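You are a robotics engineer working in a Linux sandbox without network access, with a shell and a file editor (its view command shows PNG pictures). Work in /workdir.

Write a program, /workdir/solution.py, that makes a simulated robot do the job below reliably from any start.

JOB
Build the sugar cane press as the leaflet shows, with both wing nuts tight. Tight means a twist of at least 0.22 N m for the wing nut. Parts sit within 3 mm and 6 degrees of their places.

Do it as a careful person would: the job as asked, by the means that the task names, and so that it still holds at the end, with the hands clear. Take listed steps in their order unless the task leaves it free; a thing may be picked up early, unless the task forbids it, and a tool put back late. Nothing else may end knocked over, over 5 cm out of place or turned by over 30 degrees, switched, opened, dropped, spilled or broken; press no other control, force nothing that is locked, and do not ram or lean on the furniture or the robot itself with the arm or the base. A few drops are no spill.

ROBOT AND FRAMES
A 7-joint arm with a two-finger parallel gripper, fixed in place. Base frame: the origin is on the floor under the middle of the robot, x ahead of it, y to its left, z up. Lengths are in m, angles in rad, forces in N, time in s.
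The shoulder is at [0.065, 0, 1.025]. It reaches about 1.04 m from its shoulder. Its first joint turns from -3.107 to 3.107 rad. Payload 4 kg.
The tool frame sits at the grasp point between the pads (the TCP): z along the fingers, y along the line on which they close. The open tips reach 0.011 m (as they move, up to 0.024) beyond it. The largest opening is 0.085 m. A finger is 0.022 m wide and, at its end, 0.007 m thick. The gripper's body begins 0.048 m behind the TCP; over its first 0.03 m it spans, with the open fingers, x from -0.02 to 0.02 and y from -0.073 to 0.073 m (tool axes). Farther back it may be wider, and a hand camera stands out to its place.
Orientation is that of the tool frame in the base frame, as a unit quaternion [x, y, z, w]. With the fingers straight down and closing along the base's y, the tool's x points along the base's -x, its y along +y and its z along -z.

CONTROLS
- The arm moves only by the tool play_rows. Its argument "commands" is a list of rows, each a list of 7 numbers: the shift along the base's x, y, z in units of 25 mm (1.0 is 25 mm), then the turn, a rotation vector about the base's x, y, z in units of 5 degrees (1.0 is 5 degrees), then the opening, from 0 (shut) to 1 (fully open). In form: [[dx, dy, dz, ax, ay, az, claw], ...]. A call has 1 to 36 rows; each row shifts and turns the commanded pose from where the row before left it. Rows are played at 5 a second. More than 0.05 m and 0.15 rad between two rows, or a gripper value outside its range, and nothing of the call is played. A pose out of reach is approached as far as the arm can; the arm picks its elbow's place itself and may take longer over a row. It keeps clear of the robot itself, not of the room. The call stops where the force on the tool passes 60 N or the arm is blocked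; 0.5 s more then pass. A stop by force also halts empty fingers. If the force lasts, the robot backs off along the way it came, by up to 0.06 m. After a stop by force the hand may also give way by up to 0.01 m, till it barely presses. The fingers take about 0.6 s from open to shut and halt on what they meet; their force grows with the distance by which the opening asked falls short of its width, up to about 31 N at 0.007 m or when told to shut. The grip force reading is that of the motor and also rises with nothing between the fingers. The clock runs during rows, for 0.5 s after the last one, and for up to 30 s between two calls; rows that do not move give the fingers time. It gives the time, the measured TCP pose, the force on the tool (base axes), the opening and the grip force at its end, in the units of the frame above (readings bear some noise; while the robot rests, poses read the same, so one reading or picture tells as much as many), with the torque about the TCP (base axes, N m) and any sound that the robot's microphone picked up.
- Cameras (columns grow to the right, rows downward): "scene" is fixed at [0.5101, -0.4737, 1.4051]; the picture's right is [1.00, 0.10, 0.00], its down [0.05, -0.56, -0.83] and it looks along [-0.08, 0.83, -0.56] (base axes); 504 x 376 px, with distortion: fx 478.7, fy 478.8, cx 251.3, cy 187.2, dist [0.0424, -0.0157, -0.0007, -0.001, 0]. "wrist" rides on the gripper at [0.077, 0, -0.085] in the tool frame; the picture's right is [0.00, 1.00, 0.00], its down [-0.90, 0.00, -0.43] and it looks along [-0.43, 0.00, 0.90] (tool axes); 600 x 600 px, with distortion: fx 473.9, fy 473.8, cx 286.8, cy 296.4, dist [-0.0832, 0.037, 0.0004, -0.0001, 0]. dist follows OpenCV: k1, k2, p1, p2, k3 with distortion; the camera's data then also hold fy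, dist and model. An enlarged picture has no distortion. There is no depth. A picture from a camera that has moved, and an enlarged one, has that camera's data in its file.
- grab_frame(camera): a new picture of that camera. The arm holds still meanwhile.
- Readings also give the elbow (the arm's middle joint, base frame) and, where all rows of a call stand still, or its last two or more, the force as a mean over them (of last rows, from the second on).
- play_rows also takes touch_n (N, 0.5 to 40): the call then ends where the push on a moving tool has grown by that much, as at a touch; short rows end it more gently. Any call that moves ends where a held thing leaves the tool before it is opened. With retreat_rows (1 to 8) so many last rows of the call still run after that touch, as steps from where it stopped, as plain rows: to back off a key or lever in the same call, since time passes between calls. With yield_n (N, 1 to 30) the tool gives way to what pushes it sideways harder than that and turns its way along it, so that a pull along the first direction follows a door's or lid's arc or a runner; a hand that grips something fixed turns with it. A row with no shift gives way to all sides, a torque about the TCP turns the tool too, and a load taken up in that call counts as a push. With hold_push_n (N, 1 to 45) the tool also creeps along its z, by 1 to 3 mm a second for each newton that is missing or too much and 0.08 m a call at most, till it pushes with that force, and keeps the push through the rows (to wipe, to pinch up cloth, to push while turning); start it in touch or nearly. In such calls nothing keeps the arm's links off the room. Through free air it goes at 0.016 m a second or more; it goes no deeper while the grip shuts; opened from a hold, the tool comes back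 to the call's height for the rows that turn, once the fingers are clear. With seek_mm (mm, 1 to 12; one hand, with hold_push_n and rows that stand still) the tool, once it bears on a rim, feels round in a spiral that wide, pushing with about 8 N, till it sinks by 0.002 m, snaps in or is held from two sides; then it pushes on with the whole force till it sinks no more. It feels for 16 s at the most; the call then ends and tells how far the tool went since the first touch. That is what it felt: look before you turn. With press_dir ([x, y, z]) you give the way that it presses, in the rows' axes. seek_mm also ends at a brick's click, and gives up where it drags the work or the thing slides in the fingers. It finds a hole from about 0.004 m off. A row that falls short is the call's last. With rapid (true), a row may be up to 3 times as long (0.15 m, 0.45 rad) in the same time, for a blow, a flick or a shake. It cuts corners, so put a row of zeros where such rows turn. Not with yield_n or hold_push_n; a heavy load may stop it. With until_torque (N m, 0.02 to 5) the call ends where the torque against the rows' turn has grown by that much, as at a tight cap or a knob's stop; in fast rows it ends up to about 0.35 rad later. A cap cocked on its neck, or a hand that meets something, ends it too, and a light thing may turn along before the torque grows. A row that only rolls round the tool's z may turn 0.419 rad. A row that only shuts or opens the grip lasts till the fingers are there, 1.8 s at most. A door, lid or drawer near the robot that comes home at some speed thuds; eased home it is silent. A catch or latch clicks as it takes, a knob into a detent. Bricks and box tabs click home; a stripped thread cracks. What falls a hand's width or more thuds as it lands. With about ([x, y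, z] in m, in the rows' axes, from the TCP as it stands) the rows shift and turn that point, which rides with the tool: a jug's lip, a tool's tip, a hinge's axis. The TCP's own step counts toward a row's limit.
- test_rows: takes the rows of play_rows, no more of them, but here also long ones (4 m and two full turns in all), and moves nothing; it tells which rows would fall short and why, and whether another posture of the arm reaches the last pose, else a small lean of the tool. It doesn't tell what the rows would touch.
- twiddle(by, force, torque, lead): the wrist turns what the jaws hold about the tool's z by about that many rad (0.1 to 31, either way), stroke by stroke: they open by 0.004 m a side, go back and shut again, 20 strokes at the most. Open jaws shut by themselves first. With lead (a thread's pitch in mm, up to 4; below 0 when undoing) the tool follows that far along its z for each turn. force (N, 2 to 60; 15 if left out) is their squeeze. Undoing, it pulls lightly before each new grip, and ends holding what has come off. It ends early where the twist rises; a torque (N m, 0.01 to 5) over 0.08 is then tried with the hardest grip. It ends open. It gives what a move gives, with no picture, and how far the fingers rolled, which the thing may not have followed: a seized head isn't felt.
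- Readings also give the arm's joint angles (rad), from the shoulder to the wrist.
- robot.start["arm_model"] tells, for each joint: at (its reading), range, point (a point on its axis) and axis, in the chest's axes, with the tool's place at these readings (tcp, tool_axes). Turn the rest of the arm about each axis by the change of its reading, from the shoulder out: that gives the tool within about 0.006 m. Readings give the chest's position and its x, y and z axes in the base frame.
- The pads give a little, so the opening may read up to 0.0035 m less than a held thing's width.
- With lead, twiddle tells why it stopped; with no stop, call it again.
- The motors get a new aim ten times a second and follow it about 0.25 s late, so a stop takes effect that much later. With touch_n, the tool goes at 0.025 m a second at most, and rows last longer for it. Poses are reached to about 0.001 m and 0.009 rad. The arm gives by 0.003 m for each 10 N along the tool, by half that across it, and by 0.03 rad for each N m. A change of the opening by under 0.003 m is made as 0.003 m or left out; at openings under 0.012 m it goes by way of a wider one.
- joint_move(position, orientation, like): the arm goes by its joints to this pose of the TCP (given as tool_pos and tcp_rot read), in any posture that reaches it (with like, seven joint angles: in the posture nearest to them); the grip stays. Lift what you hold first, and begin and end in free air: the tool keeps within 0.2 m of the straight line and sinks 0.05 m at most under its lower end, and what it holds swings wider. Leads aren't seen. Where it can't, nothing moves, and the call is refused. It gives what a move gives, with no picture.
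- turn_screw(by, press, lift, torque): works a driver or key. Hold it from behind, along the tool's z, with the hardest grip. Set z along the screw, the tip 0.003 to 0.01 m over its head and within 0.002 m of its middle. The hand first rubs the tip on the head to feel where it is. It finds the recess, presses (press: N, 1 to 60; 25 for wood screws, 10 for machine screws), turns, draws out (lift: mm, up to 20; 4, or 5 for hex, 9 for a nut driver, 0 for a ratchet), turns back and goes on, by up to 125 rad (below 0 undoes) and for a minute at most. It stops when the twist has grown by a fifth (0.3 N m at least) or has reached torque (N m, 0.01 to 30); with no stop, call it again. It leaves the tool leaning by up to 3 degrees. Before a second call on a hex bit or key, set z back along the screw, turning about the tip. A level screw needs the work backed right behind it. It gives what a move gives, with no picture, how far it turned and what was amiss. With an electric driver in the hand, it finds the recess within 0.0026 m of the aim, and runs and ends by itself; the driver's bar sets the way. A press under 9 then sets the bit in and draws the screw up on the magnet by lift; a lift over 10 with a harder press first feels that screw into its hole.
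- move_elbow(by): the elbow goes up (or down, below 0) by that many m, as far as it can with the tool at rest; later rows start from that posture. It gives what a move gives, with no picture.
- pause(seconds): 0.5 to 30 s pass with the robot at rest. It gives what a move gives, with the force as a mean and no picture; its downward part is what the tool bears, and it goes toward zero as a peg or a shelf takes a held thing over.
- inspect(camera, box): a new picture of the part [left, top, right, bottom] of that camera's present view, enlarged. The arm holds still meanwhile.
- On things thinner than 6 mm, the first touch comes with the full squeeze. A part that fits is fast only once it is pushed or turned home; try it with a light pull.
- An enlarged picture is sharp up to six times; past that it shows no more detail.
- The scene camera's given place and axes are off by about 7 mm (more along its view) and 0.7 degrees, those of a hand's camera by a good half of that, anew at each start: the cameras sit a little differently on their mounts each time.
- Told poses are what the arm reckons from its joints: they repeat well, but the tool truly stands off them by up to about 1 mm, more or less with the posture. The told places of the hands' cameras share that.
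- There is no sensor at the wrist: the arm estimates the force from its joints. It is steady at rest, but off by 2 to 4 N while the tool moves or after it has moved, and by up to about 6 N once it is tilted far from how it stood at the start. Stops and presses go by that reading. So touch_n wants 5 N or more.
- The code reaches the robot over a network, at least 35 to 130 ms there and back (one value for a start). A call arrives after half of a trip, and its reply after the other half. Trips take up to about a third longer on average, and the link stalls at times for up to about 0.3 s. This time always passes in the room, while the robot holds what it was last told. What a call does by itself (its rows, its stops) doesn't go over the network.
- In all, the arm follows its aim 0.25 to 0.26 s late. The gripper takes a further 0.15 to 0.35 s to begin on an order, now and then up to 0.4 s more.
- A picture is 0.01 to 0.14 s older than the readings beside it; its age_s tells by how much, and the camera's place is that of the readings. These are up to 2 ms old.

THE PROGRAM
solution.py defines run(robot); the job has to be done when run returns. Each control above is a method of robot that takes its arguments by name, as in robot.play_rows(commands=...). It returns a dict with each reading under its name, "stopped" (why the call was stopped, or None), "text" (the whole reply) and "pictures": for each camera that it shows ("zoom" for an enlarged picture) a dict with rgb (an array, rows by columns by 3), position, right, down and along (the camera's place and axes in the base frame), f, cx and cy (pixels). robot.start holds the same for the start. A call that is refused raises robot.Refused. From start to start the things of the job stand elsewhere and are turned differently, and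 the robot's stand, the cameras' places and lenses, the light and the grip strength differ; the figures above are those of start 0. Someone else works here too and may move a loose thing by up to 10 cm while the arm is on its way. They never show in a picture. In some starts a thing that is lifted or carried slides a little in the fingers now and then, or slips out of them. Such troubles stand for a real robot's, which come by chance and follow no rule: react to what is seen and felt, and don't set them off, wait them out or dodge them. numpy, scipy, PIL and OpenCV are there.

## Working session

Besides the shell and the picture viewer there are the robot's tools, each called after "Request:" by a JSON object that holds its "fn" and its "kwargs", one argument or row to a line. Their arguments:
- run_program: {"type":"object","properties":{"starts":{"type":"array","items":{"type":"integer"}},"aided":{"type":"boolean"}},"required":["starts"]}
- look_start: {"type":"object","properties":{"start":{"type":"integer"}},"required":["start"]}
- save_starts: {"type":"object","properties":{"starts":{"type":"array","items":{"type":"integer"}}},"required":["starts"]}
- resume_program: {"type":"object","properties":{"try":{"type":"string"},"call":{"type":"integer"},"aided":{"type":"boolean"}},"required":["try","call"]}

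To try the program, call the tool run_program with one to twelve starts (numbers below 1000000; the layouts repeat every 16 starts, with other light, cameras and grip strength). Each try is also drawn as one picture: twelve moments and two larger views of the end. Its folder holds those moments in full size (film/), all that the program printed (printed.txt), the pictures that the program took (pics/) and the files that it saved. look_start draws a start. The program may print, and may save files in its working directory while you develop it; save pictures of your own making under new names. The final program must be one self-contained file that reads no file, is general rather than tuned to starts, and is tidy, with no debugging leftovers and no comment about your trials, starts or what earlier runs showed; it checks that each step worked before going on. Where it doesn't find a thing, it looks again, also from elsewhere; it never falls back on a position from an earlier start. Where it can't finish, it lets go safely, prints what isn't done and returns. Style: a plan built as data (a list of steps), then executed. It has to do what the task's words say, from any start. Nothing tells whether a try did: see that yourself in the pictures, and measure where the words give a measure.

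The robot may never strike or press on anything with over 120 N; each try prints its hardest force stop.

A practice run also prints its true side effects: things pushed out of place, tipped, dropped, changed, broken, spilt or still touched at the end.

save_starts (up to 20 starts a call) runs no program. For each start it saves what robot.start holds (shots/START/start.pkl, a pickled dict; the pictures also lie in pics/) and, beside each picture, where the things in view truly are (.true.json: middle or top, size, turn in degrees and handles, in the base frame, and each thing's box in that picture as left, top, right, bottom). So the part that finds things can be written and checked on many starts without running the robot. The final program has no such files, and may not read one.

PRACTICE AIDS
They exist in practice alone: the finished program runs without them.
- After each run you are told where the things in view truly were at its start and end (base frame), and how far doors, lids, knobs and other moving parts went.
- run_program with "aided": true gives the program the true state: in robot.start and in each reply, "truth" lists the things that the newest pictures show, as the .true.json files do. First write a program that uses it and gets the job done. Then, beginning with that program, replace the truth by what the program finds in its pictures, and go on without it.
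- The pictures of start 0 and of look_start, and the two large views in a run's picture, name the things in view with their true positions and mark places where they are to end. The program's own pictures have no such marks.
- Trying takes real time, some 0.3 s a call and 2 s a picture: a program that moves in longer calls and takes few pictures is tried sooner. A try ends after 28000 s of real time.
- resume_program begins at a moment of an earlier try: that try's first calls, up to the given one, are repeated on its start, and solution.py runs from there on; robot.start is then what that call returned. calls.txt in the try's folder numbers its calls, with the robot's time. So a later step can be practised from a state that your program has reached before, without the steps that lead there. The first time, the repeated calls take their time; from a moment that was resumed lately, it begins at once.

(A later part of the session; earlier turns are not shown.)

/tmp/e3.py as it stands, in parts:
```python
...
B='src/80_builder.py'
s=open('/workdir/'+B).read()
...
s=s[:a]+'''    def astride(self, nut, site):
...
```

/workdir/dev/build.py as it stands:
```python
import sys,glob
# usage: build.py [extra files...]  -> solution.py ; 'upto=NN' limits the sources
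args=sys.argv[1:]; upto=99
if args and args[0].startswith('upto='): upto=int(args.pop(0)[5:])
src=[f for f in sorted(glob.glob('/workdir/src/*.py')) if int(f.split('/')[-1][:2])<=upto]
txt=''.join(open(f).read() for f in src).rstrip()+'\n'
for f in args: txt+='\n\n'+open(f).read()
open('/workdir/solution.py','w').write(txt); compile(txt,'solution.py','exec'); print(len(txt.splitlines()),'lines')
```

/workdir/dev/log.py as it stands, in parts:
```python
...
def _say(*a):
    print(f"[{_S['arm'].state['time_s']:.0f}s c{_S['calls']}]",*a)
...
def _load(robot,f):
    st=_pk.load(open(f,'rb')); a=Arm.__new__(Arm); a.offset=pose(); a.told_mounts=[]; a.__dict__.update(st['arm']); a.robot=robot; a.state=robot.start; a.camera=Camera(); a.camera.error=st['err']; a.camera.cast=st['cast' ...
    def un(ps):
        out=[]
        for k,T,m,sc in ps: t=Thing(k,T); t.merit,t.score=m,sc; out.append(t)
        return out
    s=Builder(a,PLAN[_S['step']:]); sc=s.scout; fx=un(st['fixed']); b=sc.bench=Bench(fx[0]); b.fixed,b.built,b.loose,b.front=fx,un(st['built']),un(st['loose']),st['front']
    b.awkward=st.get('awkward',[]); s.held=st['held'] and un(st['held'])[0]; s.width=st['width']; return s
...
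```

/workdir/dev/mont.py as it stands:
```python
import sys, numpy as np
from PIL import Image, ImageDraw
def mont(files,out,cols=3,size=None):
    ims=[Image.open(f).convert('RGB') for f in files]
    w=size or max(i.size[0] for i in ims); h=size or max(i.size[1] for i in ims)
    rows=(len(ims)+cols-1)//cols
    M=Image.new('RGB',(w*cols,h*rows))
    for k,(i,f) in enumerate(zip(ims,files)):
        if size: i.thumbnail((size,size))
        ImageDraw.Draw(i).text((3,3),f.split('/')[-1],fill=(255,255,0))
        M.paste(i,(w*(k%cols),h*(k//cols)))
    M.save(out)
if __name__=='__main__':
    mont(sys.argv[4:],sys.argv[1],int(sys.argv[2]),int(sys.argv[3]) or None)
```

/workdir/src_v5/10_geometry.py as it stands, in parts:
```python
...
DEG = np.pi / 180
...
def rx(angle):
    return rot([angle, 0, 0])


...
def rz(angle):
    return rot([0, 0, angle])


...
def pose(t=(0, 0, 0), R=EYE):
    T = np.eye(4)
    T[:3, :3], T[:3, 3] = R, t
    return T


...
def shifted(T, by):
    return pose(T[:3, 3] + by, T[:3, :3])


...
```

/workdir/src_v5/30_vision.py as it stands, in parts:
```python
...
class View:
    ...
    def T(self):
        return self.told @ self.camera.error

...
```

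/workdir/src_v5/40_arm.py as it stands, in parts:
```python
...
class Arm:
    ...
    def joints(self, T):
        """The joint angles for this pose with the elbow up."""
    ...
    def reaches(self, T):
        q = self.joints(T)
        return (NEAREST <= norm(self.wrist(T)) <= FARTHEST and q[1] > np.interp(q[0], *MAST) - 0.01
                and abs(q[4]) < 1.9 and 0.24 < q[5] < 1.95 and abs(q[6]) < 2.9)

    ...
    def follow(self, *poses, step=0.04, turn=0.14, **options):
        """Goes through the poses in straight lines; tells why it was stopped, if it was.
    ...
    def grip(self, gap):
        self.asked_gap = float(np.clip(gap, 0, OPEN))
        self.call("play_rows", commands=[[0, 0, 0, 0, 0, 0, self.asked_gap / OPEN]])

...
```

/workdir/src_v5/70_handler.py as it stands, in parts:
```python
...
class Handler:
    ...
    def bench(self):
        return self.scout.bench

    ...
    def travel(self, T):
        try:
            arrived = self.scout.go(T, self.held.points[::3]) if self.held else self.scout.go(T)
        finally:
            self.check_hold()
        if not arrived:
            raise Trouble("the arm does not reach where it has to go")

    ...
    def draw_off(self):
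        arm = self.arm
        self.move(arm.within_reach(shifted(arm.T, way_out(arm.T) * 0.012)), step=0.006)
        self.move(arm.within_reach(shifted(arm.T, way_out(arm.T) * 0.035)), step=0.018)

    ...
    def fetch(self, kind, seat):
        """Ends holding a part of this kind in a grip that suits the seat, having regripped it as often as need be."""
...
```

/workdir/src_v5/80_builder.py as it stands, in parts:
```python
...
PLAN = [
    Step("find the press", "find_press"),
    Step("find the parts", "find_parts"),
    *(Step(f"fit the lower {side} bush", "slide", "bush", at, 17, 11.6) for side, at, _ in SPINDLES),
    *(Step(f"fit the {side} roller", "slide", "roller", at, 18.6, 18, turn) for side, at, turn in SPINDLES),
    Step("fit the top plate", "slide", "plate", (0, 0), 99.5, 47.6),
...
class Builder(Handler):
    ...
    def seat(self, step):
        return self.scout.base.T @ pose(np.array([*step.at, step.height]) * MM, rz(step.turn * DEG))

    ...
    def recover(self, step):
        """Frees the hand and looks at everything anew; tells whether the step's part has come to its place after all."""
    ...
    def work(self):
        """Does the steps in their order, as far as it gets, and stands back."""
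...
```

Request:
{"fn": "resume_program", "kwargs": {
  "try": "047_start49",
  "call": 519
}}

```text
start 49: the program ran to its end; ended at 740 s after 94 calls; force stops 0; side effects: none; picture: runs/060_start49/film.png
truly, at the start (base frame, m): red press base middle [0.435, 0.463, 0.817], turned -45.0 degrees; brass bush middle [0.38, 0.638, 0.762], turned 31.0 degrees; brass bush middle [0.025, 0.569, 0.753], turned 81.0 degrees; fluted roller middle [0.168, 0.486, 0.816], turned 37.0 degrees; iron gear middle [0.484, 0.261, 0.758], turned -67.0 degrees; brass bush middle [0.054, 0.666, 0.762], turned -4.0 degrees; brass bush middle [0.185, 0.665, 0.762], turned 50.0 degrees; fluted roller middle [0.301, 0.458, 0.773], turned -132.0 degrees; iron gear middle [0.559, 0.529, 0.758], turned -22.0 degrees; brass bush middle [0.26, 0.776, 0.762], turned -76.0 degrees; brass bush middle [0.262, 0.673, 0.762], turned 160.0 degrees; fluted roller middle [0.203, 0.732, 0.816], turned 173.0 degrees; iron gear middle [0.657, 0.244, 0.758], turned 56.0 degrees; red top plate middle [0.682, 0.329, 0.766], turned -45.0 degrees; turning bar middle [0.329, 0.357, 0.787], turned -45.0 degrees; wing nut middle [0.605, 0.081, 0.76], turned -92.0 degrees
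truly, at the end (base frame, m): red press base middle [0.435, 0.463, 0.817], turned -45.0 degrees; brass bush middle [0.454, 0.438, 0.866], turned -57.0 degrees; fluted roller middle [0.453, 0.482, 0.84], turned 44.0 degrees; iron gear middle [0.498, 0.213, 0.758], turned -66.0 degrees; brass bush middle [0.409, 0.481, 0.866], turned -47.0 degrees; fluted roller middle [0.453, 0.438, 0.84], turned -124.0 degrees; iron gear middle [0.559, 0.529, 0.758], turned -22.0 degrees; brass bush middle [0.453, 0.482, 0.866], turned -109.0 degrees; fluted roller middle [0.409, 0.481, 0.84], turned 148.0 degrees; iron gear middle [0.657, 0.244, 0.758], turned 56.0 degrees; red top plate middle [0.442, 0.471, 0.862], turned -45.0 degrees; turning bar middle [0.317, 0.365, 0.787], turned -47.0 degrees; wing nut middle [0.561, 0.107, 0.76], turned -90.0 degrees; wing nut middle [0.501, 0.091, 0.751], turned 102.0 degrees; bar rest middle [0.332, 0.36, 0.762], turned -45.0 degrees; green work board middle [0.41, 0.438, 0.756], turned -45.0 degrees
[645s c535]   study nut score 0.52 moved 0.6 tilt 90 [ 398.9 -107.7    8.4] yaw -65.3 lean [ 61.3 -65.3]
[645s c535]   DRAG plan (22, array([-48.3, -12.9,   0. ]))
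[652s c538]    reach_round nut 0.59 shift [0.3 1.  0. ] turn [-0.4  0.7  0.5]
[654s c540]    guarded8 free left [-0.5 -0.1 -0.4] F [-0.6  1.8  1. ]
[659s c542]    guarded12 free left [-0.   1.2 -0. ] F [-0.6  1.  -0.4]
[662s c545] DRAG nut True
[670s c552]   study nut score 0.52 moved 1.0 tilt 89 [ 348.7 -118.8    8.4] yaw -65.2 lean [ 63.4 -63.1]
[676s c558]   study gear score 0.69 moved 1.0 tilt 0 [177.8 -72.2   0.1] yaw -21.6 lean [-0.1  0.1]
[676s c558]   DRAG plan (48, array([ 43.3, -25. ,  -0. ]))
[683s c562]    reach_round gear 0.75 shift [-0.8 -0.8  0. ] turn [-0.   0.  -0.1]
[686s c564]    guarded8 free left [ 0.4 -0.1 -0.8] F [-0.2 -0.1  1. ]
[690s c566]    guarded12 free left [ 0.2  0.8 -0.5] F [-1.7  0.6  1.1]
[694s c569] DRAG gear True
[702s c577]   study gear score 0.71 moved 0.4 tilt 0 [220.8 -97.7   0.1] yaw -21.1 lean [-0.2 -0.2]
[712s c588]   study bar score 0.61 moved 1.2 tilt 1 [   0.  -116.1    0.4] yaw 179.9 lean [-0.6  0.2]
[712s c588]   DRAG plan (22, array([25. , 43.3, -0. ]))
[717s c590]    reach_round bar 0.60 shift [-1.3  0.5  0. ] turn [ 0.3 -0.6 -0.3]
[718s c591]    SHORT [0.7 1.1 2.6] [ 0.5  0.9 -0.1  1.3 -0.   1.3 -0.3]
[720s c592]    guarded8 free left [-1.  -1.  -3.9] F [-1.4  1.1 -0.7]
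[724s c594]    guarded12 free left [-0.1  0.3 -0.5] F [-2.4  0.2  1.7]
[728s c597] DRAG bar True
[731s c604]   scan -bar[24, -73, 37]t1m0.59 +bar[-14, -119, 36]t0m0.54
[731s c604]    trouble: the bar is not where it was seen
[740s c613]   study bar score 0.60 moved 0.7 tilt 1 [ -13.9 -119.1    0.7] yaw -2.2 lean [-0.5  0.4]
Traceback (most recent call last):
  File "solution.py", line 2289, in run
    part=_lay(b,part,Rest(90,0,0,(90,270))); b.arm.asked_gap=OPEN
  File "solution.py", line 2276, in _lay
    b.pick(part,plan[0])
                ~~~~^^^
TypeError: 'NoneType' object is not subscriptable
```

```bash
cd /workdir && cat > dev/t10.py <<'EOF'
def run(robot):
  try:
    b=_load(robot,'/workdir/runs/047_start49/ck928.pkl'); step=PLAN[-1]
    b.fetch('bar',b.seat(step)); B=b.bench.board.T
    P=B@pose([-0.24,-0.06,0.03],rx(-55*DEG)); P=min((P,P@pose(R=rz(np.pi))),key=lambda P:abs(b.arm.joints(P@b.grip.T)[6]))
    _say('reach',b.arm.reaches(P@b.grip.T)); b.travel(P@b.grip.T); b.held=None; b.arm.grip(0.06); b.arm.follow(shifted(b.arm.T,-b.arm.T[:3,2]*0.05)); b.draw_off()
    b.recover(step); b.work(); print('LEFT',[s.name for s in b.todo])
  except Exception: print(_tb.format_exc()[-1500:])
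EOF
python3 dev/build.py dev/log.py dev/t10.py
```

```text
2277 lines
```

Request:
{"fn": "resume_program", "kwargs": {
  "try": "047_start49",
  "call": 928
}}

```text
start 49: the program ran to its end; ended at 1269 s after 21 calls; force stops 0; side effects: tebu bar is still touched; picture: runs/061_start49/film.png
truly, at the start (base frame, m): red press base middle [0.435, 0.463, 0.817], turned -45.0 degrees; brass bush middle [0.38, 0.638, 0.762], turned 31.0 degrees; brass bush middle [0.025, 0.569, 0.753], turned 81.0 degrees; fluted roller middle [0.168, 0.486, 0.816], turned 37.0 degrees; iron gear middle [0.484, 0.261, 0.758], turned -67.0 degrees; brass bush middle [0.054, 0.666, 0.762], turned -4.0 degrees; brass bush middle [0.185, 0.665, 0.762], turned 50.0 degrees; fluted roller middle [0.301, 0.458, 0.773], turned -132.0 degrees; iron gear middle [0.559, 0.529, 0.758], turned -22.0 degrees; brass bush middle [0.26, 0.776, 0.762], turned -76.0 degrees; brass bush middle [0.262, 0.673, 0.762], turned 160.0 degrees; fluted roller middle [0.203, 0.732, 0.816], turned 173.0 degrees; iron gear middle [0.657, 0.244, 0.758], turned 56.0 degrees; red top plate middle [0.682, 0.329, 0.766], turned -45.0 degrees; turning bar middle [0.329, 0.357, 0.787], turned -45.0 degrees; wing nut middle [0.605, 0.081, 0.76], turned -92.0 degrees
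truly, at the end (base frame, m): red press base middle [0.435, 0.463, 0.817], turned -45.0 degrees; brass bush middle [0.454, 0.438, 0.866], turned -57.0 degrees; fluted roller middle [0.453, 0.482, 0.84], turned 44.0 degrees; iron gear middle [0.484, 0.261, 0.758], turned -67.0 degrees; brass bush middle [0.409, 0.481, 0.866], turned -47.0 degrees; fluted roller middle [0.453, 0.438, 0.84], turned -124.0 degrees; iron gear middle [0.524, 0.528, 0.758], turned 43.0 degrees; brass bush middle [0.453, 0.482, 0.866], turned -109.0 degrees; fluted roller middle [0.409, 0.481, 0.84], turned 148.0 degrees; iron gear middle [0.657, 0.244, 0.758], turned 56.0 degrees; red top plate middle [0.442, 0.471, 0.862], turned -45.0 degrees; turning bar middle [0.181, 0.46, 0.857], turned -45.0 degrees; wing nut middle [0.507, 0.405, 0.879], turned 102.0 degrees; wing nut middle [0.377, 0.536, 0.879], turned 105.0 degrees; bar rest middle [0.332, 0.36, 0.762], turned -45.0 degrees; green work board middle [0.41, 0.439, 0.756], turned -45.0 degrees
[1253s c936]   study bar score 0.61 moved 1.2 tilt 0 [  -0.1 -115.2    1.1] yaw 179.9 lean [-0.2  0.1]
[1253s c936]   plan w18.0 play 6.0 lean 0 up None 0.1s
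[1256s c938]    reach_round bar 0.65 shift [-0.6  0.6  0. ] turn [-0.1 -1.   0.1]
[1259s c940]    guarded8 free left [ 0.  -0.1 -0. ] F [-1.   1.4 -0.2]
[1263s c944]    load 0.28/0.26 gap 17.9 shift [-0.1 -0.1 -0.1] turn [0.1 0.3 0. ]
[1263s c944] reach False
[1266s c945]    call play_rows stop:  F [ 1.7  0.4 -0.7] gap 17.9 q3 -0.35 ['out of reach, approached as far as the arm can: row 9 (row 9: joint 6 at its end (1 is at the shoulder); short by 0.022 m and 0.105 rad)']
[1267s c946]    call play_rows stop:  F [ 1.3  0.6 -0.4] gap 17.9 q3 -0.39 ['out of reach, approached as far as the arm can: row 1 (row 1: joint 6 at its end (1 is at the shoulder); short by 0.02 m and 0.105 rad)']
[1267s c947]    call play_rows stop:  F [ 1.3  0.2 -0.2] gap 17.9 q3 -0.39 ['out of reach, approached as far as the arm can: row 1 (row 1: joint 6 at its end (1 is at the shoulder); short by 0.02 m and 0.105 rad)']
[1268s c948]    call play_rows stop:  F [ 1.6  0.7 -0.2] gap 17.9 q3 -0.40 ['out of reach, approached as far as the arm can: row 1 (row 1: joint 6 at its end (1 is at the shoulder); short by 0.018 m and 0.087 rad)']
[1269s c949]    call play_rows stop:  F [ 1.7  0.3 -0.9] gap 17.9 q3 -0.40 ['out of reach, approached as far as the arm can: row 1 (row 1: joint 6 at its end (1 is at the shoulder); short by 0.018 m and 0.087 rad)']
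[1269s c949]    NOT ARRIVED [ -36.9 -125.    56.2] [ 1.   1.3 -0.4  0.6 -0.   2.   1. ]
[1269s c949]    trouble: the arm does not reach where it has to go
Traceback (most recent call last):
  File "solution.py", line 2275, in run
    _say('reach',b.arm.reaches(P@b.grip.T)); b.travel(P@b.grip.T); b.held=None; b.arm.grip(0.06); b.arm.follow(shifted(b.arm.T,-b.arm.T[:3,2]*0.05)); b.draw_off()
                                             ~~~~~~~~^^^^^^^^^^^^
  File "solution.py", line 1620, in travel
    raise Trouble("the arm does not reach where it has to go")
<run_path>.Trouble: the arm does not reach where it has to go
```

```bash
cd /workdir && sed -i 's/rx(-55\*DEG)/rx(55*DEG)/; s/\[-0.24,-0.06,0.03\]/[-0.2,0.0,0.03]/' dev/t10.py && python3 dev/build.py dev/log.py dev/t10.py
```

```text
2277 lines
```

Request:
{"fn": "resume_program", "kwargs": {
  "try": "047_start49",
  "call": 928
}}

```text
start 49: the program ran to its end; ended at 1744 s after 368 calls; force stops 0; side effects: none; picture: runs/062_start49/film.png
truly, at the start (base frame, m): red press base middle [0.435, 0.463, 0.817], turned -45.0 degrees; brass bush middle [0.38, 0.638, 0.762], turned 31.0 degrees; brass bush middle [0.025, 0.569, 0.753], turned 81.0 degrees; fluted roller middle [0.168, 0.486, 0.816], turned 37.0 degrees; iron gear middle [0.484, 0.261, 0.758], turned -67.0 degrees; brass bush middle [0.054, 0.666, 0.762], turned -4.0 degrees; brass bush middle [0.185, 0.665, 0.762], turned 50.0 degrees; fluted roller middle [0.301, 0.458, 0.773], turned -132.0 degrees; iron gear middle [0.559, 0.529, 0.758], turned -22.0 degrees; brass bush middle [0.26, 0.776, 0.762], turned -76.0 degrees; brass bush middle [0.262, 0.673, 0.762], turned 160.0 degrees; fluted roller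 middle [0.203, 0.732, 0.816], turned 173.0 degrees; iron gear middle [0.657, 0.244, 0.758], turned 56.0 degrees; red top plate middle [0.682, 0.329, 0.766], turned -45.0 degrees; turning bar middle [0.329, 0.357, 0.787], turned -45.0 degrees; wing nut middle [0.605, 0.081, 0.76], turned -92.0 degrees
truly, at the end (base frame, m): red press base middle [0.435, 0.463, 0.817], turned -45.0 degrees; brass bush middle [0.454, 0.438, 0.866], turned -57.0 degrees; fluted roller middle [0.453, 0.482, 0.84], turned 44.0 degrees; iron gear middle [0.484, 0.261, 0.758], turned -67.0 degrees; brass bush middle [0.409, 0.481, 0.866], turned -47.0 degrees; brass bush middle [0.453, 0.438, 0.784], turned -35.0 degrees; fluted roller middle [0.453, 0.438, 0.84], turned -124.0 degrees; iron gear middle [0.524, 0.528, 0.758], turned 43.0 degrees; brass bush middle [0.453, 0.482, 0.866], turned -109.0 degrees; fluted roller middle [0.409, 0.481, 0.84], turned 148.0 degrees; iron gear middle [0.657, 0.244, 0.758], turned 56.0 degrees; red top plate middle [0.442, 0.471, 0.862], turned -45.0 degrees; turning bar middle [0.072, 0.536, 0.746], turned 32.0 degrees; wing nut middle [0.507, 0.405, 0.879], turned 102.0 degrees; wing nut middle [0.377, 0.536, 0.879], turned 105.0 degrees; bar rest middle [0.332, 0.36, 0.762], turned -45.0 degrees
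   plan w10.0 play 6.0 lean 54 up 19 0.9s
[1584s c1186]    trouble: the robot refused to joint_move (it found no way there; nothing moved)
[1586s c1188]    reach_round bar 0.12 shift [ 0.2  1.  -0. ] turn [ 1.1 -0.   0.5]
[1586s c1188]    trouble: the bar is not where it was seen
To fit the turning bar: the bar is not where it was seen.
[1586s c1188] !! recover
[1596s c1195]    in place: None
[1603s c1200]   scan -bar[-285, -98, 17]t107m0.40 +bar[-202, -184, 122]t0m0.41
[1613s c1206] survey {'gear': 3, 'bar': 1}
[1622s c1213]   study bar score 0.38 moved 56.4 tilt 3 [-167.7 -191.2   43.9] yaw 0.1 lean [-2.4  1.3]
[1622s c1213]   plan w18.0 play 6.0 lean 3 up None 0.1s
[1625s c1215]    reach_round bar 0.56 shift [ 7.2 -0.6 -0. ] turn [1.7 1.2 0.2]
[1625s c1215]    trouble: the bar is not where it was seen
To fit the turning bar: the bar is not where it was seen.
[1625s c1215] !! recover
[1633s c1222]    in place: None
[1650s c1231] survey {'gear': 3, 'bar': 1}
[1660s c1239]   study bar score 0.40 moved 34.5 tilt 3 [-200.6 -189.8   51.6] yaw -180.0 lean [-2.7  0.2]
[1660s c1239]   plan w18.0 play 6.0 lean 3 up None 0.1s
[1663s c1241]    reach_round bar 0.59 shift [ 5.7 -0.3  0. ] turn [-0.8  0.3 -0.1]
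[1663s c1241]    trouble: the bar is not where it was seen
To fit the turning bar: the bar is not where it was seen.
[1663s c1241] !! recover
[1673s c1249]    in place: None
[1677s c1252]   scan -bar[-200, -188, 87]t3m0.40 +bar[-193, -200, 84]t0m0.30
[1695s c1262]   scan -bar[-193, -200, 84]t0m0.30 +bar[-197, -189, 119]t0m0.51
[1695s c1262]    trouble: the bar is not where it was seen
[1695s c1262] survey {'gear': 3, 'bar': 1}
[1700s c1268]   study bar score 0.38 moved 33.5 tilt 2 [-193.8 -190.8   51. ] yaw 0.1 lean [-1.5  0.8]
[1700s c1268]   plan w18.0 play 6.0 lean 2 up None 0.1s
[1704s c1270]    reach_round bar 0.58 shift [ 9.5 -4.7  0. ] turn [ 0.6 -1.  -0.2]
[1704s c1270]    trouble: the bar is not where it was seen
To fit the turning bar: the bar is not where it was seen.
[1704s c1270] !! recover
[1712s c1277]    in place: None
[1726s c1285] survey {'gear': 3, 'bar': 1}
[1738s c1293]   study bar score 0.40 moved 17.2 tilt 2 [-177.8 -190.8   44.5] yaw -179.9 lean [-1.5  0.6]
[1738s c1293]   plan w18.0 play 6.0 lean 2 up None 0.1s
[1742s c1295]    reach_round bar 0.53 shift [ 9.4 -3.6 -0. ] turn [ 0.5 -1.4 -0.1]
[1742s c1295]    trouble: the bar is not where it was seen
To fit the turning bar: the bar is not where it was seen.
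LEFT ['fit the turning bar']
```

```bash
cd /workdir && cut -c1-220 runs/062_start49/printed.txt | head -120
```

```text
[1252s c935]   study bar score 0.62 moved 1.0 tilt 0 [   0.1 -115.3    0.9] yaw 180.0 lean [-0.3 -0. ]
[1252s c935]   plan w18.0 play 6.0 lean 0 up None 0.1s
[1256s c937]    reach_round bar 0.66 shift [-0.8  0.6  0. ] turn [ 0.1 -1.   0. ]
[1259s c939]    guarded8 free left [0.6 0.1 0.6] F [-0.5  1.3 -0.3]
[1262s c943]    load 0.30/0.28 gap 17.9 shift [-0.1 -0.  -0.1] turn [-0.1  0.3  0.1]
[1262s c943] reach False
[1274s c948] !! recover
[1282s c952]    call play_rows stop:  F [-1.2  1.5 -1.6] gap 85.1 q3 -0.83 ['out of reach, approached as far as the arm can: row 9 (row 9: joint 7 at its end (1 is at the shoulder); short by 0.022 m and 0.0 rad)']
[1304s c957]    in place: None
[1311s c961]   scan +bar[-202, -33, 4]t90m0.34
[1320s c972]   scan +gear[178, -73, 6]t1m0.50 +gear[312, 37, 6]t1m0.52 +gear[17, 144, 6]t1m0.52
[1338s c984]   study bar score 0.48 moved 6.9 tilt 116 [-199.4    4.7   20.4] yaw 0.1 lean [115.5   1.8]
[1338s c984] survey {'bar': 1, 'gear': 3}
[1338s c984] == fit the turning bar
[1344s c992]   study bar score 0.49 moved 0.5 tilt 115 [-199.7    4.4   20.2] yaw -0.2 lean [115.2   1.8]
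[1344s c992]    trouble: there is no way to take the bar
To fit the turning bar: there is no way to take the bar.
[1344s c992] !! recover
[1352s c998]    in place: None
[1368s c1014] survey {'gear': 3, 'bar': 1}
[1378s c1023]   study bar score 0.50 moved 1.0 tilt 115 [-199.2    3.9   20.8] yaw -0.1 lean [114.9   1.9]
[1378s c1023]   MAKE ROOM False
[1378s c1023]   DRAG plan None
[1378s c1023]    trouble: there is no way to take the bar
To fit the turning bar: there is no way to take the bar.
[1378s c1023] !! recover
[1386s c1030]    in place: None
[1404s c1047] survey {'gear': 3, 'bar': 1}
[1419s c1061]   study bar score 0.41 moved 11.2 tilt 105 [-197.6   -2.    22.7] yaw -0.1 lean [105.    1.3]
[1419s c1061]   plan w10.0 play 3.0 lean 47 up 19 1.1s
[1424s c1063]    reach_round bar 0.48 shift [0.6 0.5 0. ] turn [ 1.1 -0.2  0.3]
[1427s c1065]    guarded8 free left [0.8 0.7 1. ] F [ 0.   3.3 -0.6]
[1429s c1067]    guarded6 free left [-0.4 -0.3  1.4] F [-1.3  1.7  2.9]
[1436s c1073]    load 0.17/0.28 gap 9.9 shift [ 3.  -0.1 -3.4] turn [ 0.7  8.1 -0.2]
[1445s c1077]    load 0.24/0.23 gap 9.9 shift [ 0.   0.4 -0. ] turn [0.2 0.1 0. ]
[1449s c1080]    guarded6 free left [-1.1 -0.9  2.9] F [-1.9  3.2  1.9]
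[1458s c1086]   put [-353.8 -135.8    0. ] yaw -155.1 lean [-0.  0.]
[1478s c1092]   scan -bar[-354, -136, 35]t0m1.00 +bar[-392, -144, -3]t90m0.51
[1478s c1092]    trouble: the bar is not where it was seen
To fit the turning bar: the bar is not where it was seen.
[1478s c1092] !! recover
[1485s c1099]    in place: None
[1504s c1110] survey {'gear': 3, 'bar': 1}
[1518s c1119]   study bar score 0.61 moved 14.9 tilt 102 [-364.7 -168.9   17.9] yaw -140.3 lean [-75.1 -68.7]
[1518s c1119]   plan w10.0 play 6.0 lean 46 up 19 0.9s
[1523s c1121]    reach_round bar 0.67 shift [ 0.5 -0.6 -0. ] turn [ 0.8 -0.3  0.2]
[1526s c1123]    guarded8 free left [-1.   0.6  0.3] F [-0.4  2.6  0.7]
[1529s c1127]    load 0.38/0.38 gap 9.9 shift [ 0.2 -0.1  0.6] turn [-0.3 -0.3  0. ]
[1541s c1131]    load 0.33/0.36 gap 9.9 shift [0.1 0.3 0.2] turn [ 0.5 -0.2  0.1]
[1546s c1134]    guarded6 free left [0.7 0.2 1.6] F [0.1 1.4 0.5]
[1554s c1139]    call play_rows stop:  F [1.  2.8 1.7] gap 14.4 q3 -0.66 ["out of reach, approached as far as the arm can: row 2 (row 2: the arm would meet the robot's body; short by 0.003 m and 0.0 rad)"]
[1554s c1139]    SHORT [ 6.2 -0.9 -2.4] [ 1.9  1.5 -0.7  0.8  1.6  2.1 -0.9]
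[1554s c1140]    call play_rows stop:  F [1.2 2.6 1.8] gap 14.4 q3 -0.66 ["out of reach, approached as far as the arm can: row 1 (row 1: the arm would meet the robot's body; short by 0.016 m and 0.0 rad)"]
[1554s c1140]    SHORT [ 31.8  -1.8 -11.2] [ 1.9  1.5 -0.7  0.8  1.6  2.1 -0.9]
[1554s c1140]   put [-338.4 -132.7    0. ] yaw 84.9 lean [-0.  0.]
[1556s c1141]    call play_rows stop:  F [0.6 1.3 0.1] gap 85.1 q3 -0.61 ["out of reach, approached as far as the arm can: row 2 (row 2: the arm would meet the robot's body; short by 0.032 m and 0.0 rad)"]
[1557s c1142]    call play_rows stop:  F [2.2 3.1 0.8] gap 85.1 q3 -0.58 ["out of reach, approached as far as the arm can: row 1 (row 1: the arm would meet the robot's body; short by 0.011 m and 0.0 rad)"]
[1558s c1143]    call play_rows stop:  F [3.  2.3 0.7] gap 85.1 q3 -0.58 ["out of reach, approached as far as the arm can: row 1 (row 1: the arm would meet the robot's body; short by 0.023 m and 0.0 rad)"]
[1558s c1144]    call play_rows stop:  F [2.8 2.3 0.8] gap 85.1 q3 -0.58 ["out of reach, approached as far as the arm can: row 1 (row 1: the arm would meet the robot's body; short by 0.03 m and 0.0 rad)"]
[1559s c1145]    call play_rows stop:  F [2.8 2.4 0.8] gap 85.1 q3 -0.58 ["out of reach, approached as far as the arm can: row 1 (row 1: the arm would meet the robot's body; short by 0.031 m and 0.0 rad)"]
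[1559s c1145]    NOT ARRIVED [ -47.6  -68.  -125.6] [ 1.9  1.4 -0.6  0.8  1.5  2.1 -0.8]
[1571s c1173]    call play_rows stop:  F [2.8 2.4 0.7] gap 85.1 q3 -0.58 ["out of reach, approached as far as the arm can: row 1 (row 1: the arm would meet the robot's body; short by 0.016 m and 0.0 rad)"]
[1572s c1174]    call play_rows stop:  F [2.8 2.5 0.8] gap 85.1 q3 -0.58 ["out of reach, approached as far as the arm can: row 1 (row 1: the arm would meet the robot's body; short by 0.016 m and 0.0 rad)"]
[1573s c1175]    call play_rows stop:  F [2.8 2.4 0.7] gap 85.1 q3 -0.58 ["out of reach, approached as far as the arm can: row 1 (row 1: the arm would meet the robot's body; short by 0.016 m and 0.0 rad)"]
[1574s c1176]    call play_rows stop:  F [2.7 2.5 0.7] gap 85.1 q3 -0.58 ["out of reach, approached as far as the arm can: row 1 (row 1: the arm would meet the robot's body; short by 0.016 m and 0.0 rad)"]
[1575s c1177]    call play_rows stop:  F [2.8 2.4 0.8] gap 85.1 q3 -0.58 ["out of reach, approached as far as the arm can: row 1 (row 1: the arm would meet the robot's body; short by 0.016 m and 0.0 rad)"]
[1575s c1177]    NOT ARRIVED [15.8 -0.9 47.4] [ 1.9  1.4 -0.6  0.8  1.5  2.1 -0.8]
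[1576s c1179]    call play_rows stop:  F [2.7 2.4 0.8] gap 85.1 q3 -0.58 ["out of reach, approached as far as the arm can: row 1 (row 1: the arm would meet the robot's body; short by 0.036 m and 0.0 rad)"]
[1576s c1180]    call play_rows stop:  F [2.8 2.4 0.8] gap 85.1 q3 -0.58 ["out of reach, approached as far as the arm can: row 1 (row 1: the arm would meet the robot's body; short by 0.036 m and 0.0 rad)"]
[1577s c1181]    call play_rows stop:  F [2.8 2.3 0.7] gap 85.1 q3 -0.58 ["out of reach, approached as far as the arm can: row 1 (row 1: the arm would meet the robot's body; short by 0.036 m and 0.0 rad)"]
[1578s c1182]    call play_rows stop:  F [2.8 2.4 0.8] gap 85.1 q3 -0.58 ["out of reach, approached as far as the arm can: row 1 (row 1: the arm would meet the robot's body; short by 0.036 m and 0.0 rad)"]
[1579s c1183]    call play_rows stop:  F [2.7 2.4 0.8] gap 85.1 q3 -0.58 ["out of reach, approached as far as the arm can: row 1 (row 1: the arm would meet the robot's body; short by 0.036 m and 0.0 rad)"]
[1579s c1183]    NOT ARRIVED [-23.8   1.2 -71.1] [ 1.9  1.4 -0.6  0.8  1.5  2.1 -0.8]
[1579s c1184]   study bar score 0.34 moved 65.8 tilt 107 [-257.4 -116.6   27.1] yaw -125.4 lean [-58.7 -89.7]
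[1579s c1184]   plan w10.0 play 6.0 lean 54 up 19 0.9s
[1584s c1186]    trouble: the robot refused to joint_move (it found no way there; nothing moved)
[1586s c1188]    reach_round bar 0.12 shift [ 0.2  1.  -0. ] turn [ 1.1 -0.   0.5]
[1586s c1188]    trouble: the bar is not where it was seen
To fit the turning bar: the bar is not where it was seen.
[1586s c1188] !! recover
[1596s c1195]    in place: None
[1603s c1200]   scan -bar[-285, -98, 17]t107m0.40 +bar[-202, -184, 122]t0m0.41
[1613s c1206] survey {'gear': 3, 'bar': 1}
[1622s c1213]   study bar score 0.38 moved 56.4 tilt 3 [-167.7 -191.2   43.9] yaw 0.1 lean [-2.4  1.3]
[1622s c1213]   plan w18.0 play 6.0 lean 3 up None 0.1s
[1625s c1215]    reach_round bar 0.56 shift [ 7.2 -0.6 -0. ] turn [1.7 1.2 0.2]
[1625s c1215]    trouble: the bar is not where it was seen
To fit the turning bar: the bar is not where it was seen.
[1625s c1215] !! recover
[1633s c1222]    in place: None
[1650s c1231] survey {'gear': 3, 'bar': 1}
[1660s c1239]   study bar score 0.40 moved 34.5 tilt 3 [-200.6 -189.8   51.6] yaw -180.0 lean [-2.7  0.2]
[1660s c1239]   plan w18.0 play 6.0 lean 3 up None 0.1s
[1663s c1241]    reach_round bar 0.59 shift [ 5.7 -0.3  0. ] turn [-0.8  0.3 -0.1]
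[1663s c1241]    trouble: the bar is not where it was seen
To fit the turning bar: the bar is not where it was seen.
[1663s c1241] !! recover
[1673s c1249]    in place: None
[1677s c1252]   scan -bar[-200, -188, 87]t3m0.40 +bar[-193, -200, 84]t0m0.30
[1695s c1262]   scan -bar[-193, -200, 84]t0m0.30 +bar[-197, -189, 119]t0m0.51
[1695s c1262]    trouble: the bar is not where it was seen
[1695s c1262] survey {'gear': 3, 'bar': 1}
[1700s c1268]   study bar score 0.38 moved 33.5 tilt 2 [-193.8 -190.8   51. ] yaw 0.1 lean [-1.5  0.8]
[1700s c1268]   plan w18.0 play 6.0 lean 2 up None 0.1s
[1704s c1270]    reach_round bar 0.58 shift [ 9.5 -4.7  0. ] turn [ 0.6 -1.  -0.2]
[1704s c1270]    trouble: the bar is not where it was seen
To fit the turning bar: the bar is not where it was seen.
[1704s c1270] !! recover
[1712s c1277]    in place: None
[1726s c1285] survey {'gear': 3, 'bar': 1}
[1738s c1293]   study bar score 0.40 moved 17.2 tilt 2 [-177.8 -190.8   44.5] yaw -179.9 lean [-1.5  0.6]
[1738s c1293]   plan w18.0 play 6.0 lean 2 up None 0.1s
[1742s c1295]    reach_round bar 0.53 shift [ 9.4 -3.6 -0. ] turn [ 0.5 -1.4 -0.1]
[1742s c1295]    trouble: the bar is not where it was seen
To fit the turning bar: the bar is not where it was seen.
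LEFT ['fit the turning bar']
```

```bash
cd /workdir && ls runs/062_start49/*.jpg | tr '\n' ' '
```

```text
runs/062_start49/v0935_study.jpg runs/062_start49/v0937_reach_round.jpg runs/062_start49/v0943_load.jpg runs/062_start49/v0957_notplaced.jpg runs/062_start49/v0961_scan.jpg runs/062_start49/v0972_scan.jpg runs/062_start49/v0984_study.jpg runs/062_start49/v0992_study.jpg runs/062_start49/v0998_notplaced.jpg runs/062_start49/v1023_study.jpg runs/062_start49/v1030_notplaced.jpg runs/062_start49/v1061_study.jpg runs/062_start49/v1063_reach_round.jpg runs/062_start49/v1073_load.jpg runs/062_start49/v1077_load.jpg runs/062_start49/v1092_scan.jpg runs/062_start49/v1099_notplaced.jpg runs/062_start49/v1119_study.jpg runs/062_start49/v1121_reach_round.jpg runs/062_start49/v1127_load.jpg runs/062_start49/v1131_load.jpg runs/062_start49/v1184_study.jpg runs/062_start49/v1188_reach_round.jpg runs/062_start49/v1195_notplaced.jpg runs/062_start49/v1200_scan.jpg runs/062_start49/v1213_study.jpg runs/062_start49/v1215_reach_round.jpg runs/062_start49/v1222_notplaced.jpg runs/062_start49/v1239_study.jpg runs/062_start49/v1241_reach_round.jpg runs/062_start49/v1249_notplaced.jpg runs/062_start49/v1252_scan.jpg runs/062_start49/v1262_scan.jpg runs/062_start49/v1268_study.jpg runs/062_start49/v1270_reach_round.jpg runs/062_start49/v1277_notplaced.jpg runs/062_start49/v1293_study.jpg runs/062_start49/v1295_reach_round.jpg 
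```

```bash
cd /workdir/runs/062_start49 && python3 ../../dev/mont.py /tmp/m.png 4 450 v0984_study.jpg v1061_study.jpg v1063_reach_round.jpg v1073_load.jpg v1077_load.jpg v1092_scan.jpg v1119_study.jpg v1131_load.jpg v1184_study.jpg v1200_scan.jpg v1213_study.jpg v1215_reach_round.jpg
```

```text
(no output)
```

View /tmp/m.png

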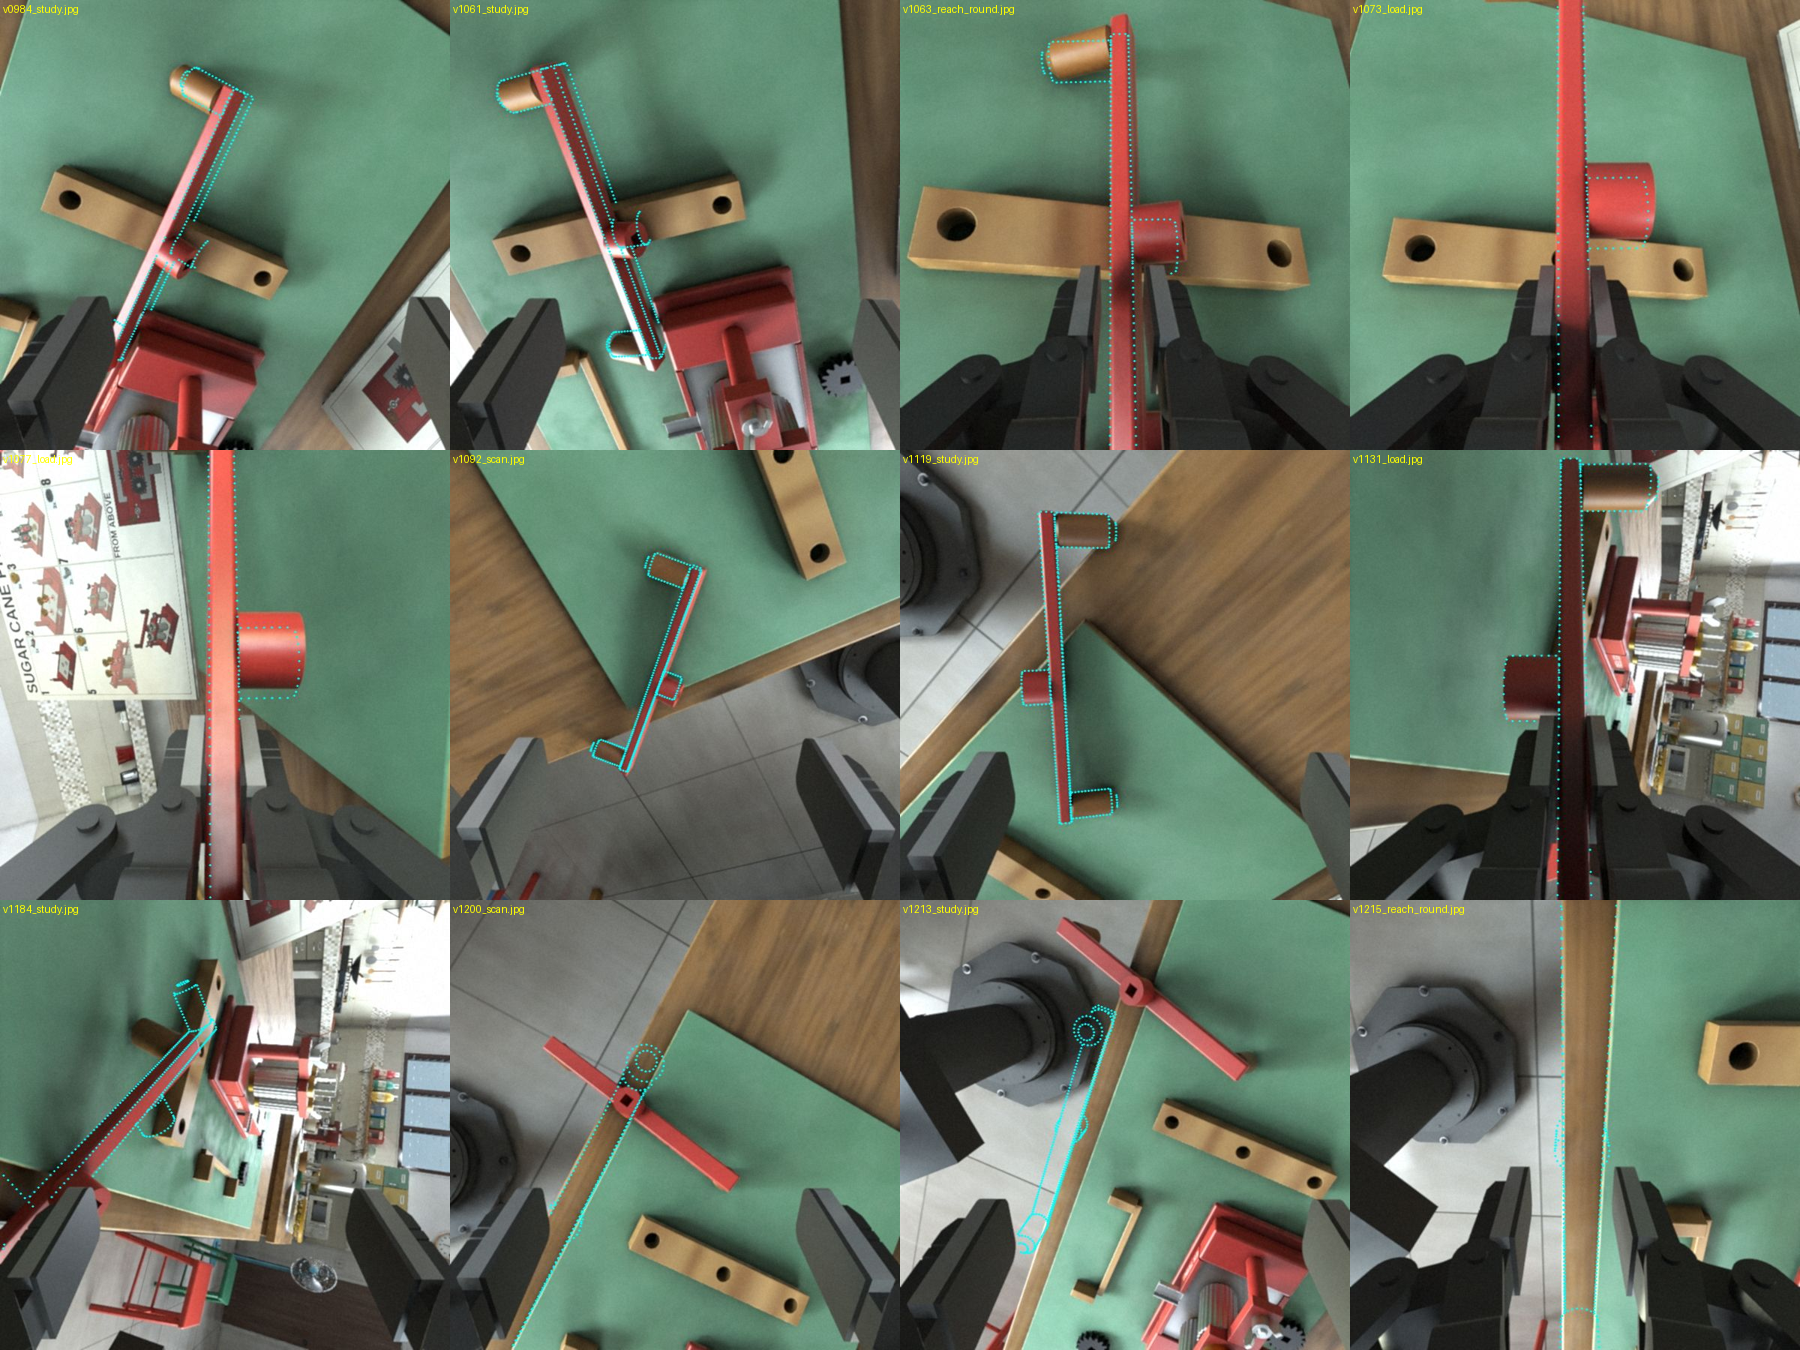

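```bash
cd /workdir && for f in runs/*/printed.txt; do n=$(grep -c "trouble: the .* is not in the fingers" $f); [ $n -gt 0 ] && echo "$f $(grep -o "trouble: the .* is not in the fingers" $f | awk '{print $3}' | sort | uniq -c | tr -s ' \n' ' ') | steps $(grep -c '==' $f) $(tail -2 $f | head -1 | cut -c1-50)"; done; echo; grep -l "The press is built" runs/*/printed.txt | wc -l
```

```text
runs/047_start52/printed.txt  3 bush 1 nut 1 roller  | steps 14 Not done: put on the right wing nut; tighten the l
runs/047_start56/printed.txt  1 bush 1 gear 2 nut  | steps 20 The press is built.
runs/047_start57/printed.txt  1 bush  | steps 20 The press is built.
runs/054_start52/printed.txt  1 nut  | steps 0 <run_path>.Trouble: the nut is not in the fingers
runs/056_start49/printed.txt  1 nut  | steps 0 [1561s c1207]   put [-354.8 -128.9    0. ] yaw 144
runs/059_start49/printed.txt  1 nut  | steps 0 <run_path>.Trouble: the nut is not in the fingers

19
```

```bash
cd /workdir && for f in runs/*/printed.txt; do n=$(grep -ci "slipped\|left the tool\|LOST\|has left\|not in the fingers" $f); [ $n -gt 0 ] && echo "$f $(grep -i "^To .*\(slipped\|not in the fingers\|dropped\|lost\)" $f | sed 's/^To //; s/:.*//' | tr '\n' ';') | steps $(grep -c '==' $f)"; done | cut -c1-400; ls runs | wc -l
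```

```text
runs/016_start6/printed.txt  | steps 3
runs/017_start6/printed.txt  | steps 3
runs/018_start6/printed.txt  | steps 0
runs/026_start3/printed.txt  | steps 0
runs/029_start3/printed.txt  | steps 0
runs/034_start3/printed.txt  | steps 0
runs/036_start3/printed.txt fit the right gear; | steps 8
runs/037_start32/printed.txt  | steps 18
runs/037_start33/printed.txt  | steps 18
runs/041_start35/printed.txt put on the left wing nut; | steps 18
runs/041_start37/printed.txt fit the turning bar; | steps 18
runs/041_start38/printed.txt fit the upper left bush;fit the turning bar; | steps 18
runs/041_start39/printed.txt fit the left roller;fit the upper left bush;fit the upper right bush;fit the upper right bush;put on the right wing nut;fit the back gear; | steps 18
runs/041_start40/printed.txt put on the left wing nut;put on the left wing nut;put on the right wing nut; | steps 18
runs/041_start45/printed.txt  | steps 18
runs/041_start47/printed.txt  | steps 18
runs/044_start38/printed.txt  | steps 2
runs/045_start38/printed.txt  | steps 2
runs/046_start38/printed.txt  | steps 2
runs/047_start48/printed.txt  | steps 20
runs/047_start49/printed.txt  | steps 20
runs/047_start50/printed.txt  | steps 20
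runs/047_start52/printed.txt fit the back roller;fit the upper left bush;fit the upper left bush;fit the upper right bush;put on the right wing nut; | steps 14
runs/047_start56/printed.txt fit the upper right bush;put on the right wing nut;put on the right wing nut;fit the right gear; | steps 20
runs/047_start57/printed.txt fit the lower left bush; | steps 20
runs/054_start52/printed.txt  | steps 0
runs/056_start49/printed.txt  | steps 0
runs/059_start49/printed.txt  | steps 0
89
```

```bash
cd /workdir && for r in 041_start37 041_start38 044_start38 046_start38; do echo "#### $r"; awk '/== fit the turning bar/{f=1} f' runs/$r/printed.txt | cut -c1-170 | head -40; done
```

```text
#### 041_start37
[1270s c959] == fit the turning bar
[1277s c966]   study bar score 0.64 moved 0.5 tilt 0 [  -0.3 -115.5    1.7] yaw 179.9 lean [-0.1  0.2]
[1277s c966]   plan w18.0 play 6.0 lean 0 up None 0.1s
[1280s c968]    pick bar 0.73 shift [-0.6  0.2  0. ] turn [-0.4 -0.5  0.1]
[1285s c971]    guarded8 free left [-2.2  1.1 -1.8] F [0.1 0.9 0.7]
To fit the turning bar: the fingers met something beside the bar.
[1285s c971] !! recover
[1295s c979]    in place: None
[1312s c992] survey {'bar': 1}
[1326s c1002]   study bar score 0.65 moved 1.2 tilt 0 [  -0.2 -115.7    0.5] yaw 179.9 lean [-0.2  0.1]
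[1326s c1002]   plan w18.0 play 6.0 lean 0 up None 0.0s
[1330s c1004]    pick bar 0.73 shift [-0.4 -0.2  0. ] turn [-0.5 -0.6  0.1]
[1333s c1007]    guarded8 free left [-0.5 -0.8  0.1] F [1.  1.4 0.9]
[1336s c1010]    call play_rows stop: stopped in row 3: the held thing left the tool; the commanded pose is now the measured one F [ 1.4  0.8 -0.5] gap 0.0 q3 -0.03 
To fit the turning bar: the bar is not in the fingers.
[1336s c1010] !! recover
[1343s c1016]    in place: None
[1348s c1021]   scan +bar[0, -116, 36]t0m0.59
[1363s c1029] survey {'bar': 1}
[1376s c1040]   study bar score 0.64 moved 1.1 tilt 0 [  -0.5 -115.9    0.6] yaw 179.7 lean [-0.   0.1]
[1376s c1040]   plan w18.0 play 6.0 lean 0 up None 0.2s
[1379s c1042]    pick bar 0.73 shift [-0.7 -0.1  0. ] turn [-0.5 -0.5  0. ]
[1382s c1044]    guarded8 free left [-0.   0.2  0.3] F [ 0.7  0.6 -0.1]
[1385s c1048]    load 0.36/0.37 gap 18.0 shift [-0.1 -0.2  0. ] turn [ 0.1 -0.4 -0.2]
[1388s c1050]    load 0.32/0.22 gap 18.0 shift [-0.  -0.3 -0.1] turn [-0.1 -0.4 -0.1]
[1388s c1051]    track_base base 0.51 shift [ 0.  -0.1 -0. ] turn [ 0. -0.  0.]
[1388s c1052]    sight_built gear 0.75 shift [-0.3  0.2 -0. ] turn [0. 0. 3.]
[1392s c1054]    guarded9 free left [ 0.3  0.6 -0.7] F [ 0.6  0.2 -2. ]
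[1396s c1058]    guarded9 free left [0.5 0.3 2.5] F [0.9 1.1 0.3]
[1400s c1062]    placed bar 0.74 fill 0.73 shown 0.58
[1400s c1062]    in place: [-0.8  1.1  0. ] yaw -179.9 lean [0.1 0.3]
The press is built.
[1401s c1063] END pics 381 real 1934s
#### 041_start38
[1255s c944] == fit the turning bar
[1261s c950]   study bar score 0.63 moved 0.5 tilt 0 [  -0.3 -114.7    0.6] yaw 179.9 lean [-0.3 -0.1]
[1261s c950]   plan w18.0 play 6.0 lean 0 up None 0.0s
[1264s c952]    pick bar 0.68 shift [0.1 0.5 0. ] turn [ 0.  -0.3  0.1]
[1267s c954]    guarded8 free left [-0.5 -0.5 -0.2] F [0.4 2.2 1.5]
[1269s c956]    call play_rows stop: stopped in row 3: the held thing left the tool; the commanded pose is now the measured one F [-0.5  0.9 -1.6] gap 0.0 q3 -0.19 
To fit the turning bar: the bar is not in the fingers.
[1269s c956] !! recover
[1278s c963]    in place: None
[1285s c967]   scan +bar[0, -115, 36]t0m0.62
[1301s c977] survey {'bar': 1}
[1310s c983]   study bar score 0.58 moved 0.5 tilt 0 [  -0.6 -114.8    0.8] yaw 179.8 lean [-0.1  0.2]
[1310s c983]   plan w18.0 play 6.0 lean 0 up None 0.1s
[1313s c985]    pick bar 0.71 shift [-0.4 -0.5  0. ] turn [ 0.9 -0.5 -0. ]
[1316s c987]    guarded8 free left [ 0.2 -0.4  0.6] F [0.5 1.8 1.6]
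[1319s c991]    load 0.35/0.37 gap 18.0 shift [-0.  -0.3  0.2] turn [0.1 0.4 0. ]
[1322s c993]    load 0.24/0.23 gap 18.0 shift [-0.   0.1 -0.1] turn [ 0.   0.9 -0. ]
[1322s c994]    track_base base 0.51 shift [-0.3  0.7 -0. ] turn [-0.  -0.   0.1]
[1322s c995]    sight_built gear 0.62 shift [-0.3 -0.3 -0. ] turn [-0.   0.  -0.2]
[1327s c997]    guarded9 free left [ 0.4 -0.4 -0.3] F [ 0.9 -0.5 -0.2]
[1331s c1001]    guarded9 free left [0.8 0.4 2.4] F [0.  1.5 1.1]
[1335s c1005]    placed bar 0.65 fill 0.78 shown 0.61
[1335s c1005]    in place: [0.2 0.4 0. ] yaw -179.3 lean [-0.3  0.6]
The press is built.
[1336s c1006] END pics 394 real 1875s
#### 044_start38
#### 046_start38
```

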